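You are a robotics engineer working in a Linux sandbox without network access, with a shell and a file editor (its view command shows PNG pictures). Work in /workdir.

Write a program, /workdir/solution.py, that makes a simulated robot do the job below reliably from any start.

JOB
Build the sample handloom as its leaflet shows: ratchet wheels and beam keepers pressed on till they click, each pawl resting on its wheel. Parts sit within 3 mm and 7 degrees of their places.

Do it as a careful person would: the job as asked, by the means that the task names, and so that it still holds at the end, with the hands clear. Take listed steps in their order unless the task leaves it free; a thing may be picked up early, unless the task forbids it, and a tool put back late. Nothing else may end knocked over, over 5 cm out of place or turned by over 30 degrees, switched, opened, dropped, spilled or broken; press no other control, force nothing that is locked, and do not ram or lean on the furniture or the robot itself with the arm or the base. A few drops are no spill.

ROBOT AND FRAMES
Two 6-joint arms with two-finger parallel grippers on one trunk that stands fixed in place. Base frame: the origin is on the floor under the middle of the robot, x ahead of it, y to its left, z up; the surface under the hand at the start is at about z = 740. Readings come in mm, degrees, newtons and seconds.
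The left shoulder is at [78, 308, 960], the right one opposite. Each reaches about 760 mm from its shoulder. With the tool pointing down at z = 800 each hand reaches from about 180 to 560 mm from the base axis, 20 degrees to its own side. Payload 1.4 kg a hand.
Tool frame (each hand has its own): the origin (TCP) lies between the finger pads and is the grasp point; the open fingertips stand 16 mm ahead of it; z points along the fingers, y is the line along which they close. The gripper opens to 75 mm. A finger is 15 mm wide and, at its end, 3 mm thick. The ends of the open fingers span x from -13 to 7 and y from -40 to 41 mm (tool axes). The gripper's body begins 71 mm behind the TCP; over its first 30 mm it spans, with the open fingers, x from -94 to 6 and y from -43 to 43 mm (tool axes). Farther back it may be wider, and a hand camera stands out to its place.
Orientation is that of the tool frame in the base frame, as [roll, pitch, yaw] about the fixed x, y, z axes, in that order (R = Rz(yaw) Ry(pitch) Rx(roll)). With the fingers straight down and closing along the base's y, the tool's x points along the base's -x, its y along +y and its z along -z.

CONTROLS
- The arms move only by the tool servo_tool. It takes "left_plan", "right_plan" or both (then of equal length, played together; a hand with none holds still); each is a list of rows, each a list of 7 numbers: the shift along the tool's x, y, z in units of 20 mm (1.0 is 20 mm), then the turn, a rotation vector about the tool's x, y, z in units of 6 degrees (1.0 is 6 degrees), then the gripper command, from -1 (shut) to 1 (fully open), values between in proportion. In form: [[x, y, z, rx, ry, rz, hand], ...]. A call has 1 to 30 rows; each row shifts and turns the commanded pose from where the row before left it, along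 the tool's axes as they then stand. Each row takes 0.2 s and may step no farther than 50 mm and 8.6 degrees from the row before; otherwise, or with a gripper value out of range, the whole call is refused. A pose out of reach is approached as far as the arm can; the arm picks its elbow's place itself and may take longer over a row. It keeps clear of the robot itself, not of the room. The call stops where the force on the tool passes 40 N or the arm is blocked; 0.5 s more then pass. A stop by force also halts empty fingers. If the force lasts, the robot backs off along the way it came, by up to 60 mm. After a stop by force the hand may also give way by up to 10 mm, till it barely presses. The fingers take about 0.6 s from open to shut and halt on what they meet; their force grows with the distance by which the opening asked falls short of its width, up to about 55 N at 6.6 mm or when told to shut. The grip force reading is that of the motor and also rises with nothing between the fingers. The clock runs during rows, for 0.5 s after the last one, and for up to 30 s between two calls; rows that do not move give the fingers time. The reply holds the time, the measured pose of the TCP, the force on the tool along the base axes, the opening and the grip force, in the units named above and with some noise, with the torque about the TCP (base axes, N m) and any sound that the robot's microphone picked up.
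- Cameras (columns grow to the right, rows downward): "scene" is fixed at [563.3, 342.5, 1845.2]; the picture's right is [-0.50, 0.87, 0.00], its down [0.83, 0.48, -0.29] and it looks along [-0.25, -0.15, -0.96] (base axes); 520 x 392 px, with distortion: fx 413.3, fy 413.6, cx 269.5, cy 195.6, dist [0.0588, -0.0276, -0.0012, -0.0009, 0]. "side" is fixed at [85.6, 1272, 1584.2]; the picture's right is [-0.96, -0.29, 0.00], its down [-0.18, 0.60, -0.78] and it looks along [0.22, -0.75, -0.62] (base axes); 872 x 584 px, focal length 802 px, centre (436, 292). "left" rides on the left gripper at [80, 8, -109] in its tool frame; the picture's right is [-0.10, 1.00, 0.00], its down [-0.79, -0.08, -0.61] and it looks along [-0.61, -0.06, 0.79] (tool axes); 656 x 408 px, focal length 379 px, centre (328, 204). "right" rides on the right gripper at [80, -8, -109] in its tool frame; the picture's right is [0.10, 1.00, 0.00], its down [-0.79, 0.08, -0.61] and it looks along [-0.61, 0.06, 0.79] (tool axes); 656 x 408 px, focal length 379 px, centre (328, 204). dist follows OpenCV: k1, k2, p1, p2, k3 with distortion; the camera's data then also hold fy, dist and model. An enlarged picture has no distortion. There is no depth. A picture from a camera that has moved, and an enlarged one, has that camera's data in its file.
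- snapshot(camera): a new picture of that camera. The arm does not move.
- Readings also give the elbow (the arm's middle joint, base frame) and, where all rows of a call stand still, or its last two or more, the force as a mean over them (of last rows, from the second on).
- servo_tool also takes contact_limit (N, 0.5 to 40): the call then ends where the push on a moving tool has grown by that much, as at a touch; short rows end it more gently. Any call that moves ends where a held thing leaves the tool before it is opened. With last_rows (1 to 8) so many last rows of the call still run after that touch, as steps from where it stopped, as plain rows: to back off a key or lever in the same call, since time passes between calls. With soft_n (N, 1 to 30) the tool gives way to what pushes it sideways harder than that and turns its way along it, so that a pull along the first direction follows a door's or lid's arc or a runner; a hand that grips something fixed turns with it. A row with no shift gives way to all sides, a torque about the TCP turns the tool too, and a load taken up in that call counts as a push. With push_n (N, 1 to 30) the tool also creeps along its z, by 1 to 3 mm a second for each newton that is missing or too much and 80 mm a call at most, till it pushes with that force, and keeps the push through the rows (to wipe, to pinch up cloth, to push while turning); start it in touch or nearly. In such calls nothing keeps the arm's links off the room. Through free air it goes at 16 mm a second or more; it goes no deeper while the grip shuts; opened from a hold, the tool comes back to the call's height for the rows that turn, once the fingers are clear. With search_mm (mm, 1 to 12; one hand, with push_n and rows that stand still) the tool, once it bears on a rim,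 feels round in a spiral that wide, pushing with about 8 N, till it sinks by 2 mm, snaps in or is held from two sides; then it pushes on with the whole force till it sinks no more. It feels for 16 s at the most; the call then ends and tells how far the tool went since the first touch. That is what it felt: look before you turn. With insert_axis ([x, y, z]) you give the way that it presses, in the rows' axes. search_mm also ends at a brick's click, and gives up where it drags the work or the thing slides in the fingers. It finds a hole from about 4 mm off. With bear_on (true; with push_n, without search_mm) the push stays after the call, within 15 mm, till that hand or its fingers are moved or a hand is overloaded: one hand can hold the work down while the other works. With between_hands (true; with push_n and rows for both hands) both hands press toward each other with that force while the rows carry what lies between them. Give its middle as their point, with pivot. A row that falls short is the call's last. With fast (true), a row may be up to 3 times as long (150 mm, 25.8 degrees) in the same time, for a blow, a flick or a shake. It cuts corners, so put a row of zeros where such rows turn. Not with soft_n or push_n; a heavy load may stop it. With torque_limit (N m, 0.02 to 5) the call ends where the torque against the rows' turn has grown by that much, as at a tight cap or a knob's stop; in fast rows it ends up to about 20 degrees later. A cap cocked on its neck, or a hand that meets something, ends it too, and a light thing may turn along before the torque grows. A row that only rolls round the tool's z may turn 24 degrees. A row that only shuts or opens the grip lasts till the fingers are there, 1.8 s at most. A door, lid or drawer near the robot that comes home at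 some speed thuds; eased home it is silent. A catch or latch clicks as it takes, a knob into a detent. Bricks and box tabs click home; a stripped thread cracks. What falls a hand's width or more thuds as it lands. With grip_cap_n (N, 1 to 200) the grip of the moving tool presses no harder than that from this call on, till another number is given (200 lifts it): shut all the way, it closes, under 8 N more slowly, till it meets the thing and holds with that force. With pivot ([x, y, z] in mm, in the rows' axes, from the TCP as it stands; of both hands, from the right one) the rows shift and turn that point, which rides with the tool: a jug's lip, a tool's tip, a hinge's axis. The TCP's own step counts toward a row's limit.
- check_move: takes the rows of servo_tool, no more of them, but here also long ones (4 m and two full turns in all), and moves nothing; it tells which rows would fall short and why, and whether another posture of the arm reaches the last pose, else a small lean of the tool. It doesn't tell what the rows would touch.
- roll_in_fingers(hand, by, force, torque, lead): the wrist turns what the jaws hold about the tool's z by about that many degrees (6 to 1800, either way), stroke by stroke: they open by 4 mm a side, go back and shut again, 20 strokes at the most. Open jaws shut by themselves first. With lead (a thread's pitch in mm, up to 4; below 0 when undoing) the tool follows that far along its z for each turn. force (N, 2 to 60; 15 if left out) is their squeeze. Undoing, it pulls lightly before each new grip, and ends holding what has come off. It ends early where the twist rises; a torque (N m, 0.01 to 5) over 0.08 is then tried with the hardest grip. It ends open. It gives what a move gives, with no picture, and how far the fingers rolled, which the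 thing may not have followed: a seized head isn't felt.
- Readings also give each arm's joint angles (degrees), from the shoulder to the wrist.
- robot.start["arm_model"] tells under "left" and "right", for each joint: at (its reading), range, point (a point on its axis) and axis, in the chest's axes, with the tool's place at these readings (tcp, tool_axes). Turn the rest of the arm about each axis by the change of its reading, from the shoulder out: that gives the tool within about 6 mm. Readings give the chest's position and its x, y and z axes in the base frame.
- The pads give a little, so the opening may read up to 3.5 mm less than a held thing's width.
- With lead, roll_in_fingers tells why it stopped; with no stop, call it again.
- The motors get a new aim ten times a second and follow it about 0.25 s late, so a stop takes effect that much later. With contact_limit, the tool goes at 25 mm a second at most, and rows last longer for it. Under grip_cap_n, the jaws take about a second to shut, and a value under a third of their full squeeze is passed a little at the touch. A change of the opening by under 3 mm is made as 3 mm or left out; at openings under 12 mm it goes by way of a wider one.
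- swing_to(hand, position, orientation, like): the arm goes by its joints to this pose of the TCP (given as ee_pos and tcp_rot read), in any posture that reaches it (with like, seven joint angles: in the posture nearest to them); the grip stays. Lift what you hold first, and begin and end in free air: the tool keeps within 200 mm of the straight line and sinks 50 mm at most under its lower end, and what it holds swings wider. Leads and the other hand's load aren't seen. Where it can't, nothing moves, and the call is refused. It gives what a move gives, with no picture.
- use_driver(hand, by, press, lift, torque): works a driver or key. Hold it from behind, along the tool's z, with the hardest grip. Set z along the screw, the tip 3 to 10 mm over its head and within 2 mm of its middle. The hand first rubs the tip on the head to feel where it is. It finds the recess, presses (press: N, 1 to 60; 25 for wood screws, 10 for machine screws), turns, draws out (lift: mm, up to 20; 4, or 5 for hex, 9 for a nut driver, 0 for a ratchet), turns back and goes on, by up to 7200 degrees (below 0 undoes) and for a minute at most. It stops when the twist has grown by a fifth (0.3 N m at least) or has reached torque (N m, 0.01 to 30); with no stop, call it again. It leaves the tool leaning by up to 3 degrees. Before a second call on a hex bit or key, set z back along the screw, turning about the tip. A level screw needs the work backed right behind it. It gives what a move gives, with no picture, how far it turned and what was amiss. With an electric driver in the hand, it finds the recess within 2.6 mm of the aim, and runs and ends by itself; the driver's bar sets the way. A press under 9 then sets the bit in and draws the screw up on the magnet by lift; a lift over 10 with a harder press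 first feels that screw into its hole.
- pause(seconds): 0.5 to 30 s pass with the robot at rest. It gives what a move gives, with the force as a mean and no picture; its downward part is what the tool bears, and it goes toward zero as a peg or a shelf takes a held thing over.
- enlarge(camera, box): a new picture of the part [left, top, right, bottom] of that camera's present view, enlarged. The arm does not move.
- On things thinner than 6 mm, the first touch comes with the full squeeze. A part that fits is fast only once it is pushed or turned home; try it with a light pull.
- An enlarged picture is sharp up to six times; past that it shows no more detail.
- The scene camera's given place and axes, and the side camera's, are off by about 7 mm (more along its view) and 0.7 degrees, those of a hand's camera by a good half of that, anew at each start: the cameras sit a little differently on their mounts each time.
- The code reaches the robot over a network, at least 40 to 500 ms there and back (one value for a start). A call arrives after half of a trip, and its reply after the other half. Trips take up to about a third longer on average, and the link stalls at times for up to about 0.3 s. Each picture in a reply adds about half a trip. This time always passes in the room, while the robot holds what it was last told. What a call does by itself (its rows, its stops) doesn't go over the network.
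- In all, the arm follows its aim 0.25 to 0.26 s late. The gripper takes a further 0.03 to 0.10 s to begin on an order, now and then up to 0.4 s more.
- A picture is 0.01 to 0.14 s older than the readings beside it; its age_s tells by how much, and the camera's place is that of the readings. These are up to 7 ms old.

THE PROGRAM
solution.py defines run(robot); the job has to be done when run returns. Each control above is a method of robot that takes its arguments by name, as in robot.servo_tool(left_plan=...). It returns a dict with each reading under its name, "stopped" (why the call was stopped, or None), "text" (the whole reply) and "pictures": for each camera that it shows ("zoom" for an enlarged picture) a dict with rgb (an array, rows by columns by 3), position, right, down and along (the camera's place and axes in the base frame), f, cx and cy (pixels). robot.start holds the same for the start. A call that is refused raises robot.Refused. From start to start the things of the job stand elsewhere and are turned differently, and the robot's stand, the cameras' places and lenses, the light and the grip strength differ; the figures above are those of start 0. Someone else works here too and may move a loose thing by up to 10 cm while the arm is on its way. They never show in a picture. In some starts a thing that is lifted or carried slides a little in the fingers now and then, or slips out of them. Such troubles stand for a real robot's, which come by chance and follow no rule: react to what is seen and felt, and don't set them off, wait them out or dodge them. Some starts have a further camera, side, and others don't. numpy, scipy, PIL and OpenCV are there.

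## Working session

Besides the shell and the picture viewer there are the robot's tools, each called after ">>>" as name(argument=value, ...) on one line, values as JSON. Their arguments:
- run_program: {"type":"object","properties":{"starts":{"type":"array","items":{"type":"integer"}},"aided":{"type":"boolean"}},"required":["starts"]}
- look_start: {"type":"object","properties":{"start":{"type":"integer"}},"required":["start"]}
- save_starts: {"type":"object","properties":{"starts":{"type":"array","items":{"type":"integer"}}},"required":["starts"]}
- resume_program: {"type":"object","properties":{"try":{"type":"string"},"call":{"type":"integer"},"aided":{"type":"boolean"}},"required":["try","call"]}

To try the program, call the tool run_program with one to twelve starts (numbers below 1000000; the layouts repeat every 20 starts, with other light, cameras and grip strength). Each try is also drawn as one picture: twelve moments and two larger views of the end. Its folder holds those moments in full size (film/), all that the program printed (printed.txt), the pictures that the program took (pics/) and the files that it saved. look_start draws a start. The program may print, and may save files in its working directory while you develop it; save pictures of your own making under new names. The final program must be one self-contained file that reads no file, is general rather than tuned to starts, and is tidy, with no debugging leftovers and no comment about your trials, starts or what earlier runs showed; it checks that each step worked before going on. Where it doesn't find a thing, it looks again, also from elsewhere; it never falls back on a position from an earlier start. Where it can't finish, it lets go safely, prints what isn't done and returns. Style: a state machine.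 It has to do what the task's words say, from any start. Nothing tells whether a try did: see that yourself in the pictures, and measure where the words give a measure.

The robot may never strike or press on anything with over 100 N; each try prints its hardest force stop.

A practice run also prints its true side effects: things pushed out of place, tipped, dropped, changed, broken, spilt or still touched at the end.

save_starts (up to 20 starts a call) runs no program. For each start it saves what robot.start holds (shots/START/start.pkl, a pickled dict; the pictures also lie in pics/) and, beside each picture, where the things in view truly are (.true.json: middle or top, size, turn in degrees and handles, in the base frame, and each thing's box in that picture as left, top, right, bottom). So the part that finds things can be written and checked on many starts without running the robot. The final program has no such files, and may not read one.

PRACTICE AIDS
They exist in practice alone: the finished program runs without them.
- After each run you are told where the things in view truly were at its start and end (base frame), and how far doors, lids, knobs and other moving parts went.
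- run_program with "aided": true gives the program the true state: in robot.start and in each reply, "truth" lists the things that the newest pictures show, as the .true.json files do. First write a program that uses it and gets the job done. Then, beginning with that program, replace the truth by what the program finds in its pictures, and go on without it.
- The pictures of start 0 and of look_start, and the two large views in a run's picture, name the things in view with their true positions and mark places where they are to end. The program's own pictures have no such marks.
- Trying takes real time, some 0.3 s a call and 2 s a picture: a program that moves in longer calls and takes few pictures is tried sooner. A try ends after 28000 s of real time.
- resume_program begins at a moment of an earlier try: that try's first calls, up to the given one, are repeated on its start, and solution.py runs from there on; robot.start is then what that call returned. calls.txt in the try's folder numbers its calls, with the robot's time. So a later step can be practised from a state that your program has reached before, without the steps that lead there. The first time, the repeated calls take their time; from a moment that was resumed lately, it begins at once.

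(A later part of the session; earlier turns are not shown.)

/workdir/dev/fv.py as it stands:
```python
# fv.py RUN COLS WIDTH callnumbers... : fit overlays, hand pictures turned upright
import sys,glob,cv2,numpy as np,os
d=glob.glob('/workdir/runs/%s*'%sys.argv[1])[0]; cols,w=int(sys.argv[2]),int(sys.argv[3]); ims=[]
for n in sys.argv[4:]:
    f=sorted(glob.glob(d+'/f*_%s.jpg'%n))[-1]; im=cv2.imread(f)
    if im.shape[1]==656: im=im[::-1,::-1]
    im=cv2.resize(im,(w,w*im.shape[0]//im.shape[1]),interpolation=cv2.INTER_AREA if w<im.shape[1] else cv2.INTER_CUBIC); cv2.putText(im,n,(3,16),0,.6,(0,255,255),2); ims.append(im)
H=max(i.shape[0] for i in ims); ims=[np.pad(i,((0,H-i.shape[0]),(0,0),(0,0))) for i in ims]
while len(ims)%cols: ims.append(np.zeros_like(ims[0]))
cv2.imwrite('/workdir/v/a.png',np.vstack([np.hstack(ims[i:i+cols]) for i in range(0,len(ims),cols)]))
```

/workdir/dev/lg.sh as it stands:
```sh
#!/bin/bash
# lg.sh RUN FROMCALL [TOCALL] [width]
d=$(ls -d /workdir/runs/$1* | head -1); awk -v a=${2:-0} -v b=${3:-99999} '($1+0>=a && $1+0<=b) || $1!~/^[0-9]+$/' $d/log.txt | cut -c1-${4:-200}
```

```bash
cd /workdir && dev/lg.sh 042 1228 9999 165 | grep -v "      [LB]" | grep -v "   fit.*cam \[0. 0. 0.\]" | grep -v GUESS | head -90; cat /tmp/plan_all.txt
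```

```text
1228 == plan pawl clock 0 real 0
1228    PLAN pawl 1.2 [('left', 'place')]
1228 == carry pawl clock 0 real 0
1231    fit 160 sc 251 cam [0.  1.1 0.7] 0.3 | fittings tray 0.82/57 [-0.1  0.3  0. ] 0.0 | base 0.72/123 [ 0.2 -0.9  0. ] 0.1 | pinned side 0.88/128  | rail 0.97/15
1231 == insert pawl clock 1584 real 8
1235    fit 161 sc 475 cam [ 0.1 -0.6 -0. ] 0.6 | fittings tray 0.93/115 [-0.8  1.   0. ] 0.2 | base 0.78/156 [-0.7  0.9  0. ] 0.0 | pinned side 0.89/255  | post 0.8
1235     measure shift [ 0.3  0.1 -0. ] at [ 0.8  2.6 27.9] tilt [-11.6  -0.4  -0.1] F [-1.7  0.1  1.1] 
1236     hover [-1 -1] at [-0.8  2.8 26.8] tilt [-12.    0.2  -0.1] F [-1.2 -0.9  0.7] 
1244    fit 162 sc 423 cam [-2.2 -0.4 -1.4] 0.3 | fittings tray 0.81/125 [-1.1 -0.3  0. ] 0.2 | base 0.74/121 [ 1. -0.  0.] 0.0 | pinned side 0.91/203  | post 0.84/1
1244     measure shift [5. 0. 1.] at [-0.8  1.7 16.9] tilt [-15.3   2.2  -0.3] F [-1.6 -0.4  6.1] 
1254    fit 163 sc 459 cam [-0.9  0.5  0.3] 0.7 | fittings tray 0.63/241 [-0.2 -0.1  0. ] 0.0 | base 0.75/122 [ 0.1 -0.2  0. ] 0.1 | pinned side 0.91/232  | post 0.8
1254     measure shift [ 5.1 -0.   1.2] at [ 0.1 -1.  -0.9] tilt [-0.1 -0.6 -2.2] F [-0.5 -0.   7.9] 
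1254     ATTEMPT pawl True
1255 == release pawl clock 1608 real 37
1257 == check pawl clock 1611 real 40
1259    fit 164 sc 508 cam [ 3.1  0.4 -0.5] 0.5 | pawl 0.91/185 [-0.7 -0.3  0.2] 3.7 | fittings tray 0.65/283 [-0.1  0.1  0. ] 0.1 | base 0.80/119  | plain side 1.00
1259    placed 0.8 3.7
1259    play pinn[0.1 0.2 0. ] post[-0.  0.  0.] rail[ 0.2 -0.6  0. ] warp[-0.1 -0.3  0. ] keep[-0. -1.  0.] keep[-0.  -0.8  0. ] pawl[-0.  -0.8  0. ] pawl[ 0.4 -0.6
1259 == choose pawl clock 1611 real 42
1259 == plan heddle clock 1611 real 42
1259    PLAN heddle 0.1 [('left', 'place')]
1259 == spot heddle clock 1611 real 42
1262    fit 165 sc 215 cam [-1.  -0.6  1. ] 0.3 | heddle 0.96/165 [-0.4  0.1  0. ] 0.2 | base 0.98/107 [0.5 0.3 0. ] 0.3 | frame tray 0.78/157  | plain side 0.94/90 
1262 == grasp heddle clock 1617 real 45
1271 == weigh heddle clock 1627 real 49
1272    fit 166 sc 241 cam [ 0.3  0.5 -0.1] 0.1 | base 0.90/123 [-0.2 -0.3  0. ] 0.0 | frame tray 0.74/160 [ 0.  -0.1  0. ] 0.0 | plain side 0.89/148  | post 0.00/1 
1272 == plan heddle clock 1627 real 50
1272    PLAN heddle 0.0 [('left', 'place')]
1272 == carry heddle clock 1627 real 50
1274    fit 167 sc 387 cam [-1.   1.2  0.6] 0.1 | fittings tray 0.59/165 [ 1.  -0.5  0. ] 0.0 | base 0.95/38 [-0.4 -0.3  0. ] 0.1 | frame tray 0.89/166  | plain side
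1275 == insert heddle clock 1637 real 56
1280    fit 168 sc 1046 cam [-1.  -0.5 -0.6] 0.3 | fittings tray 0.67/315 [-1.   0.5  0. ] 0.0 | base 0.76/164 [0.2 0.6 0. ] 0.0 | frame tray 0.96/217  | plain side 
1280     measure shift [-0.6 -0.7  0. ] at [ 3.2  1.9 85.8] tilt [ 4.1 -9.7 -0.1] F [1.2 1.  0.5] 
1282     hover [-1 -1] at [ 3.4  1.7 83.5] tilt [ 3.4 -9.8  0. ] F [-0.2 -1.8 -0.7] 
1312     ATTEMPT heddle False
1318    fit 169 sc 1015 cam [0.4 0.2 0.1] 0.1 | fittings tray 0.70/325 [0.1 0.1 0. ] 0.0 | base 0.85/156 [-0.1  0.   0. ] 0.0 | frame tray 0.96/226  | plain side 0.8
1318     measure shift [-0.3 -0.6 -0.1] at [ 1.5 -1.6 86.6] tilt [-3.4 -9.6 -0.1] F [1.3 4.7 0.2] 
1321     hover [-1  1] at [ 3.7 -1.1 83.4] tilt [ -3.  -10.    0.1] F [-0.3  1.1 -1.5] 
1340     ATTEMPT heddle True
1341 == release heddle clock 1710 real 123
1343 == check heddle clock 1713 real 124
1346    fit 170 sc 940 cam [-0.4  1.1  0.3] 0.3 | heddle 0.81/336 [-1.2 -0.8 -0.4] 0.5 | fittings tray 0.70/268 [ 0.4 -0.1  0. ] 0.0 | base 0.78/150  | frame tray 0.
1346    placed 1.5 0.5
1346    play plai[-0.   0.1 -0. ] pinn[ 0.2 -0.3 -0. ] post[ 0.1 -0.3 -0. ] post[ 0.  0. -0.] rail[ 0.  -0.8  0. ] rail[ 0.6 -0.9  0. ] clot[-0.  -0.1  0. ] warp[ 0.
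1346 == choose heddle clock 1713 real 127
1346 == plan shuttle clock 1713 real 127
1346    PLAN shuttle 2.7 [('left', 'place')]
1346 == spot shuttle clock 1713 real 127
1350    fit 171 sc 76 cam [-2.   0.8 -1.2] 0.6 | shuttle 0.91/148 [ 0.  -5.3 -1.8] 1.0 | fittings tray 0.62/157 [ 1.3 -0.1  0. ] 0.3 | base 0.74/53  | plain side 0.0
1356    fit 172 sc 87 cam [-1.6  0.3  0.3] 0.3 | shuttle 0.91/156 [ 0.5 -1.3 -0.4] 0.5 | fittings tray 0.54/159 [ 0.7 -0.3  0. ] 0.1 | base 0.85/46  0.2s
1356 == grasp shuttle clock 1729 real 135
1367 == weigh shuttle clock 1741 real 141
1368    fit 173 sc 68 cam [-0.2  0.4 -2. ] 0.2 | fittings tray 0.49/156 [-0.  -0.2  0. ] 0.0 | base 0.91/33 [-0.1 -0.   0. ] 0.0 | shuttle 0.90/134 [-0.4  0.7 -1.2] 
1368 == plan shuttle clock 1741 real 142
1368    PLAN shuttle 1.0 [('left', 'place')]
1368 == carry shuttle clock 1741 real 142
1370    fit 174 sc 338 cam [-1.9  0.5  0.7] 0.3 | fittings tray 0.36/84 [-0.1  1.4  0. ] 0.0 | base 0.60/15 [ 1.1 -0.7  0. ] 0.2 | frame tray 0.80/161  | plain side 
1371 == insert shuttle clock 1754 real 151
1377    fit 175 sc 1039 cam [-0.8  1.1 -0.8] 0.2 | fittings tray 0.65/206 [-2.1 -0.7  0. ] 0.3 | base 0.82/158 [-0.2  0.9  0. ] 0.2 | frame tray 0.90/436  | plain si
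1377     measure shift [-1.   0.1 -0. ] at [ 3.3  4.4 21.1] tilt [ 0.7 -8.3 -0. ] F [1.3 0.5 0.2] 
1380     hover [-1 -1] at [ 4.3  0.2 18.3] tilt [ 0.  -8.1 -0.2] F [-0.3  0.4 -0.4] 
1394     ATTEMPT shuttle False
1400    fit 176 sc 998 cam [0.9 0.8 0.5] 0.3 | fittings tray 0.76/124 [-0.1 -0.2  0. ] 0.1 | base 0.75/154 [-0.1 -0.   0. ] 0.1 | frame tray 0.89/432  | plain side 0
1400     measure shift [-0.6  0.   0.4] at [-4.7  1.7 18.8] tilt [-3.4  8.1  0.1] F [-2.9 -1.8 -1.7] 
1401     hover [ 1 -1] at [-3.6  0.6 17.2] tilt [-0.5  7.8  0.1] F [ 0.8  1.  -0.4] 
1412     ATTEMPT shuttle False
1418    fit 177 sc 1051 cam [ 0.1 -1.1 -0.1] 0.4 | fittings tray 0.68/195 [-0.3  0.   0. ] 0.0 | base 0.74/157 [ 0.1 -0.1  0. ] 0.0 | frame tray 0.93/450  | plain si
1418     measure shift [-0.4  0.   0.5] at [ 4.7  1.6 17.3] tilt [-2.4 -7.9 -0.1] F [3.4 4.2 0.1] 
1420     hover [-1 -1] at [ 4.6 -0.  17.8] tilt [-0.1 -8.1 -0.2] F [-1.   0.6 -1.2] 
1443     ATTEMPT shuttle False
1450    fit 178 sc 1013 cam [-0.1  1.3  0. ] 0.3 | fittings tray 0.79/116 [ 0.  -0.1  0. ] 0.0 | base 0.80/151 [-0.1  0.2  0. ] 0.1 | frame tray 0.89/437  | plain si
1450     measure shift [-0.4  0.   0.4] at [-5.  -3.9 19.8] tilt [-3.2  7.9  0.3] F [-1.2  0.2 -0.4] 
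1452     hover [ 1 -1] at [-3.3 -0.5 18.4] tilt [0.  8.  0.1] F [ 1.5  1.  -0.5] 
1463     ATTEMPT shuttle True
1464 == release shuttle clock 1854 real 263
1466 == check shuttle clock 1857 real 265
1469    fit 179 sc 1129 cam [-0.1 -0.1  0.1] 0.1 | shuttle 0.69/377 [ 0.9 -0.2  0.7] 2.1 | fittings tray 0.77/151 [0.6 0.3 0. ] 0.3 | base 0.72/160  | frame tray 0.9
1469    placed 1.2 2.1
1469    play plai[-0.2 -0.   0. ] pinn[-0.1  0.1 -0. ] post[ 0.  -0.3 -0. ] post[ 0.  -0.1 -0. ] rail[-0.1 -0.   0. ] rail[ 0.4 -0.2  0. ] clot[-0.2 -0.1  0. ] warp[
1469 == choose shuttle clock 1857 real 270
1469 == inspect shuttle clock 1857 real 270
1472    fit 180 sc 896 cam [ 0.1 -0.4  0.3] 0.1 | wheel 1.00/10 [-0.7 -0.5 -0. ] 0.1 | fittings tray 0.53/66 [-0.5  0.9  0. ] 0.1 | base 0.86/87  | frame tray 0.89/4
1475    fit 181 sc 620 cam [-1.8  1.9  0.8] 0.3 | wheel 1.00/10 [-0.8 -0.6  0. ] 0.2 | fittings tray 0.50/68 [0.4 0.5 0. ] 0.0 | base 0.87/79  | frame tray 0.92/327 
1475 == search wheel clock 1870 real 280
1481    EXAMINE ('0.00', 'from', array([259.7, 261.7, 802.6]), 'to', array([259.7, 261.7, 802.6]), 'up', [0.0, -1.0, -0.0])
1502    fit 185 sc 0 cam [-0.  0. -0.] 0.0 |  0.0s
1503    EXAMINE ('0.42', 'from', array([ 369.4, -673.5,  747. ]), 'to', array([ 389.3, -648.3,  773.7]), 'up', [-0.78, 0.35, 0.52])
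1508    fit 198 sc 227 cam [ 0.3 -0.3  2.5] 0.5 | fittings tray 0.71/160 [-0.3  1.3  0. ] 0.4 | base 0.46/13 [ 0.1 -1.8  0. ] 0.0 | plain side 0.77/83  | pinned side
1511    fit 199 sc 244 cam [-0.3  0.3  2.4] 0.6 | fittings tray 1.00/6 [-0. -0.  0.] 0.0 | base 0.76/112 [ 0.3 -0.   0. ] 0.2 | frame tray 0.91/169  | plain side 0.8
1514    fit 200 sc 155 cam [-0.3  0.5 -0.8] 0.3 | base 0.77/128 [0.7 0.1 0. ] 0.1 | frame tray 0.71/168 [-0.2 -0.   0. ] 0.0 | plain side 0.66/92  | pinned side 0.94
5  -89 pla inf|pin L1|pos L1|pos L_8|rai L0|rai L3|clo L1|war L1|whe RL8|whe RL8|kee L2|kee L2|kee R_11|kee R_12|paw RL7|paw RL10|hed L0|shu L1 7s
5   91 pla L3|pin inf|pos L_7|pos L1|rai L0|rai L2|clo RL8|war RL8|whe inf|whe inf|kee L8|kee R_11|kee L5|kee R_8|paw inf|paw inf|hed L0|shu L1 9s
8 -174 pla LR10|pin inf|pos L1|pos L2|rai L0|rai L2|clo L1|war L1|whe RL8|whe inf|kee R_8|kee R_8|kee R_8|kee R1|paw RL8|paw RL9|hed L0|shu L2 8s
8    6 pla L0|pin L0|pos L2|pos L1|rai L0|rai L3|clo L2|war RL8|whe RL10|whe inf|kee R8|kee R_8|kee R_8|kee R_8|paw RL9|paw RL9|hed L0|shu L2 9s
11  -88 pla inf|pin L0|pos L1|pos L_8|rai L0|rai L_10|clo L1|war L1|whe RL8|whe RL8|kee R_8|kee R5|kee inf|kee inf|paw RL7|paw RL10|hed L0|shu L5 8s
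11   92 pla L3|pin inf|pos L_7|pos L1|rai L0|rai L3|clo RL9|war RL8|whe inf|whe inf|kee inf|kee inf|kee R5|kee R_8|paw inf|paw inf|hed L0|shu L5 8s
16  -12 pla L1|pin L0|pos L1|pos L1|rai L0|rai inf|clo L1|war L1|whe RL10|whe inf|kee R4|kee R9|kee R_8|kee R_9|paw RL9|paw RL12|hed LR9|shu L6 7s
16  168 pla LR10|pin inf|pos L1|pos L1|rai inf|rai L2|clo L1|war inf|whe inf|whe RL10|kee R_9|kee R_8|kee R9|kee R4|paw RL9|paw RL11|hed LR9|shu RL12 11s
17  -90 pla L1|pin L0|pos L1|pos L_7|rai L0|rai L2|clo L1|war L1|whe RL10|whe RL8|kee R_8|kee R_8|kee L4|kee R5|paw RL7|paw RL7|hed L0|shu L1 9s
17   90 pla L2|pin L0|pos L1|pos L1|rai L0|rai L2|clo L4|war RL8|whe RL10|whe RL8|kee R_8|kee R_8|kee R2|kee L7|paw RL8|paw RL7|hed L0|shu L1 9s
18  -83 pla L3|pin L1|pos L1|pos L_7|rai L0|rai L2|clo L1|war L1|whe inf|whe RL8|kee L1|kee L2|kee L1|kee L2|paw inf|paw RL7|hed L0|shu L1 6s
18   97 pla L3|pin L1|pos L1|pos L1|rai L0|rai L2|clo RL8|war RL8|whe RL10|whe RL8|kee L1|kee L2|kee L1|kee L2|paw RL7|paw RL7|hed L0|shu L1 8s
19  -91 pla L0|pin L0|pos L1|pos L_7|rai L0|rai L2|clo L1|war RL7|whe RL11|whe RL8|kee R_9|kee R2|kee R_8|kee R3|paw RL7|paw RL7|hed L0|shu L7 8s
19   89 pla L2|pin L1|pos L_7|pos L1|rai L0|rai L2|clo RL8|war RL8|whe inf|whe RL8|kee R_9|kee R_8|kee R1|kee R_8|paw RL10|paw RL7|hed L0|shu L7 15s
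0  -89 pla L0|pin L0|pos L3|pos L_7|rai L0|rai L2|clo L1|war L1|whe RL8|whe RL8|kee R_8|kee R1|kee R_8|kee R2|paw RL7|paw RL7|hed L0|shu L4 10s
0   91 pla L3|pin L1|pos L_7|pos L1|rai L0|rai L2|clo RL8|war RL8|whe RL8|whe RL8|kee R_8|kee R_8|kee R1|kee R3|paw RL8|paw RL7|hed L0|shu R3 14s
1  -87 pla L0|pin L0|pos L1|pos L_7|rai L0|rai L3|clo L1|war L1|whe RL8|whe RL8|kee R_8|kee R1|kee R_8|kee R6|paw RL7|paw RL7|hed L0|shu RL10 13s
1   93 pla L4|pin L1|pos L_7|pos L1|rai L0|rai L2|clo RL8|war RL8|whe inf|whe RL8|kee R_9|kee R_8|kee R1|kee R_8|paw inf|paw RL8|hed L0|shu R4 14s
2  -93 pla L1|pin L0|pos L1|pos L_7|rai L0|rai L3|clo L1|war L2|whe RL8|whe RL8|kee R7|kee R1|kee R_9|kee R5|paw RL7|paw RL9|hed L0|shu RL10 10s
2   87 pla L3|pin L4|pos L_7|pos L1|rai L0|rai L2|clo RL8|war RL8|whe inf|whe inf|kee R_10|kee R_9|kee R1|kee R4|paw inf|paw inf|hed L0|shu R3 12s
3 -175 pla L2|pin L2|pos L1|pos L1|rai L0|rai L2|clo L1|war L1|whe RL8|whe inf|kee L1|kee R_8|kee L2|kee R1|paw RL7|paw RL13|hed L0|shu L1 7s
3    4 pla L1|pin L0|pos L0|pos L1|rai L0|rai L2|clo L1|war L2|whe LR10|whe RL8|kee L1|kee L2|kee R_8|kee R_8|paw RL9|paw RL8|hed L0|shu L1 9s
4  -89 pla L0|pin L0|pos L1|pos L_7|rai L0|rai L2|clo L1|war L1|whe RL8|whe RL8|kee R_8|kee R1|kee R_8|kee R_8|paw RL7|paw RL7|hed L0|shu L3 11s
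4   91 pla L2|pin L1|pos L_7|pos L1|rai L0|rai L2|clo RL8|war RL8|whe inf|whe RL8|kee R_8|kee R_8|kee R1|kee R_8|paw RL11|paw RL8|hed L0|shu L3 13s
6  -90 pla L1|pin L0|pos L1|pos L_7|rai L0|rai L2|clo L1|war L1|whe RL8|whe RL8|kee L1|kee L2|kee L2|kee L3|paw RL7|paw RL7|hed L0|shu L1 6s
6   90 pla L0|pin L0|pos L2|pos L1|rai L0|rai L2|clo RL8|war RL8|whe RL8|whe RL8|kee L1|kee L2|kee L2|kee L3|paw RL8|paw RL8|hed L0|shu L1 8s
7  -90 pla L0|pin L0|pos L1|pos L_7|rai L0|rai L2|clo L1|war L1|whe RL8|whe RL8|kee R_8|kee L5|kee R_8|kee R5|paw RL7|paw RL7|hed L0|shu L1 10s
7   90 pla L0|pin L0|pos L6|pos L1|rai L0|rai L2|clo RL8|war RL8|whe RL8|whe RL8|kee R_8|kee L5|kee R2|kee R_8|paw RL8|paw RL7|hed L0|shu L1 16s
9  -86 pla L0|pin L0|pos L1|pos L_7|rai L0|rai L2|clo L1|war L1|whe RL8|whe RL8|kee R_8|kee R1|kee R_8|kee R_8|paw RL7|paw RL7|hed L0|shu L3 11s
9   93 pla L3|pin L1|pos L_7|pos L1|rai L0|rai L2|clo RL8|war RL8|whe inf|whe RL8|kee R_8|kee R_8|kee R1|kee R_8|paw RL11|paw RL8|hed L0|shu L3 11s
10  -90 pla L0|pin L0|pos L1|pos L_7|rai L0|rai L2|clo L1|war L1|whe RL8|whe RL8|kee L4|kee R3|kee L4|kee R5|paw RL7|paw RL7|hed L0|shu L1 5s
10   90 pla L2|pin L0|pos L4|pos L1|rai L0|rai L2|clo RL8|war RL8|whe RL8|whe RL8|kee L4|kee L5|kee R1|kee R_8|paw RL7|paw RL7|hed L0|shu L1 8s
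12 -178 pla L5|pin inf|pos L1|pos L1|rai L0|rai L2|clo L1|war L1|whe RL8|whe inf|kee L2|kee L4|kee L3|kee R2|paw RL7|paw RL13|hed L0|shu L1 5s
12    2 pla L0|pin L0|pos L1|pos L1|rai L0|rai L2|clo L1|war L1|whe LR10|whe RL8|kee L2|kee L4|kee R_8|kee R_8|paw RL9|paw RL8|hed L0|shu L1 7s
13  -88 pla L0|pin L0|pos L1|pos L_7|rai L0|rai L2|clo L1|war L1|whe RL8|whe RL8|kee R_8|kee R1|kee R_8|kee R5|paw RL7|paw RL7|hed L0|shu L6 9s
13   92 pla L_7|pin L2|pos L_7|pos L1|rai L0|rai L2|clo RL8|war RL8|whe inf|whe RL8|kee R_8|kee R_8|kee R1|kee R_8|paw inf|paw RL8|hed L0|shu R5 17s
14  166 pla inf|pin inf|pos L1|pos L1|rai L2|rai L2|clo L1|war L1|whe inf|whe RL10|kee R_8|kee R_8|kee R7|kee R7|paw RL8|paw RL11|hed L0|shu L2 11s
14  -14 pla L1|pin L0|pos L1|pos L1|rai L0|rai L3|clo L1|war L1|whe RL10|whe RL9|kee L5|kee R7|kee R_8|kee R_8|paw RL9|paw RL10|hed L0|shu L2 12s
15  -93 pla L0|pin L0|pos L1|pos L_7|rai L0|rai L2|clo L1|war L1|whe RL8|whe RL8|kee L8|kee L3|kee R_8|kee R_8|paw RL7|paw RL7|hed L0|shu L1 11s
15   87 pla L1|pin L0|pos L5|pos L1|rai L0|rai L2|clo RL8|war RL8|whe RL9|whe RL8|kee L8|kee L3|kee R2|kee R_8|paw RL8|paw RL8|hed L0|shu L1 11s
```

```bash
cd /workdir && python3 dev/fv.py 042 3 520 1356 1368 1375 1376 1377 1450 1467 1468 1469 2>&1 | tail -1; dev/lg.sh 042 1380 1394 110 | grep "      [LB]"; dev/lg.sh 042 1401 1412 110 | grep "      [LB]";  dev/lg.sh 042 1452 1464 110 | grep "      [LB]"
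```

```text
1381       L at [ 3.6 -0.  13.4] tilt [-0.2 -8.   0. ] F [ 0.3 -0.2  0.4] 
1382       L at [ 3.9 -0.  10.1] tilt [-0.2 -8.  -0. ] F [0.1 0.8 0.6] 
1383       L at [ 3.  -0.4  7.5] tilt [-0.3 -8.   0.1] F [ 0.1  1.2 -0.3] 
1384       L at [ 3.7 -0.8  7. ] tilt [-0.2 -8.   0. ] F [-0.4 -1.3  2.3] 
1385       L at [3.3 0.  6.9] tilt [-0.1 -8.   0.1] F [-1.1 -2.2  6.6] 
1386       B4[-1. -0.] at [ 1.6 -0.1  7. ] tilt [-0.2 -7.9  0.2] F [1.3 1.4 3.8] 
1387       B4[-1.8 -0. ] at [ 0.8 -0.2  6.5] tilt [-0.2 -7.7  0.3] F [1.9 0.8 2.9] 
1388       B4[-2.6 -0. ] at [-0.8  0.2  6.1] tilt [-0.3 -7.4  0.6] F [-0.2 -2.6  3.6] 
1389       B4[-3.4 -0. ] at [-1.   0.2  6.1] tilt [-0.3 -7.3  0.7] F [2.  1.8 4.4] 
1390       L at [1.3 0.8 6.3] tilt [ 0.3 -1.4  0.2] F [-1.4  0.   5.7] 
1391       L at [1.3 4.1 5.5] tilt [ 0.8 -1.3  0.3] F [-1.4  0.4  7. ] 
1392       B4[0.9 0. ] at [2.8 4.9 5.6] tilt [-0.2 -0.5  0.5] F [-1.7 -0.6  1.2] 
1393       L at [2.4 6.9 5.4] tilt [0.2 0.1 0.4] F [-2.  -3.2  4.2] 
1394       L at [2.4 7.2 5.2] tilt [0.3 0.1 0.4] F [-1.4 -1.7  9.4] 
1402       L at [-3.4 -0.4 13.5] tilt [-0.4  7.6  0.1] F [0.7 1.1 0.9] 
1403       L at [-3.1  0.8 11.4] tilt [-0.1  7.5  0.1] F [-0.2  0.1  0.4] 
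1404       L at [-4.3 -1.2  8. ] tilt [-0.3  7.6  0.1] F [-0.3 -1.3 -0.1] 
1405       L at [-3.3  0.5  7.4] tilt [-0.   7.5  0.1] F [-0.7 -2.2  2.8] 
1406       L at [-3.   0.6  7.3] tilt [-0.1  7.5  0.1] F [-0.6 -1.7  5. ] 
1407       B4[0.9 0. ] at [-1.1  0.6  6.9] tilt [-0.2  7.5 -0.2] F [-4.8 -2.9  3.6] 
1408       B4[1.6 0. ] at [0.6 0.4 6.6] tilt [-0.3  7.4 -0.4] F [0.2 1.1 4.5] 
1409       B4[2.3 0. ] at [0.9 0.5 6.5] tilt [-0.4  7.  -0.3] F [0.1 0.8 3.3] 
1410       L at [-0.2  4.1  6.3] tilt [ 0.8  1.2 -0.1] F [ 0.3 -0.1  5.6] 
1411       L at [0.2 6.8 2.4] tilt [1.5 0.8 0.2] F [0.2 0.6 4.7] 
1412       L at [0.2 9.2 1.7] tilt [2.  0.9 0.3] F [-0.3 -2.8  4.7] 
1453       L at [-3.4 -0.  15.1] tilt [0.3 7.9 0.1] F [-0.7  0.1  1.4] 
1454       L at [-4.3  0.6 12.1] tilt [0.4 8.  0. ] F [ 0.8 -0.6  2.4] 
1455       L at [-3.4  0.1  9. ] tilt [ 0.4  8.  -0.1] F [1.1 0.2 0.1] 
1456       L at [-3.6  1.1  7.8] tilt [ 0.5  7.9 -0.1] F [1.3 0.3 2.6] 
1457       L at [-3.6  1.5  7.6] tilt [ 0.7  7.9 -0.1] F [ 3.1 -0.5  6.5] 
1458       B4[0.9 0. ] at [-2.   1.1  6.5] tilt [ 0.1  7.6 -0.3] F [-2.5 -4.7  0.9] 
1459       B4[1.6 0. ] at [0.3 1.1 6.3] tilt [ 0.1  7.3 -0.3] F [-3.  -4.2  2.1] 
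1460       B4[2.3 0. ] at [ 0.8 -1.   4.8] tilt [-0.4  6.8 -0.4] F [-1.8 -0.5  0.7] 
1461       L at [-0.5 -0.   0.7] tilt [0.4 1.  0.2] F [1.1 1.4 2.7] 
1462       L at [-0.1 -0.   0.6] tilt [0.4 1.  0.1] F [-0.9 -0.1  4.4] 
1463       L at [0.5 3.4 0.7] tilt [1.2 0.7 0.1] F [-1.8 -2.7  7.7] 
1464       B2 at [-0.4  4.3  1.4] tilt [0.6 0.6 0.2] F [ 0.6 -0.9  2.4] 
```

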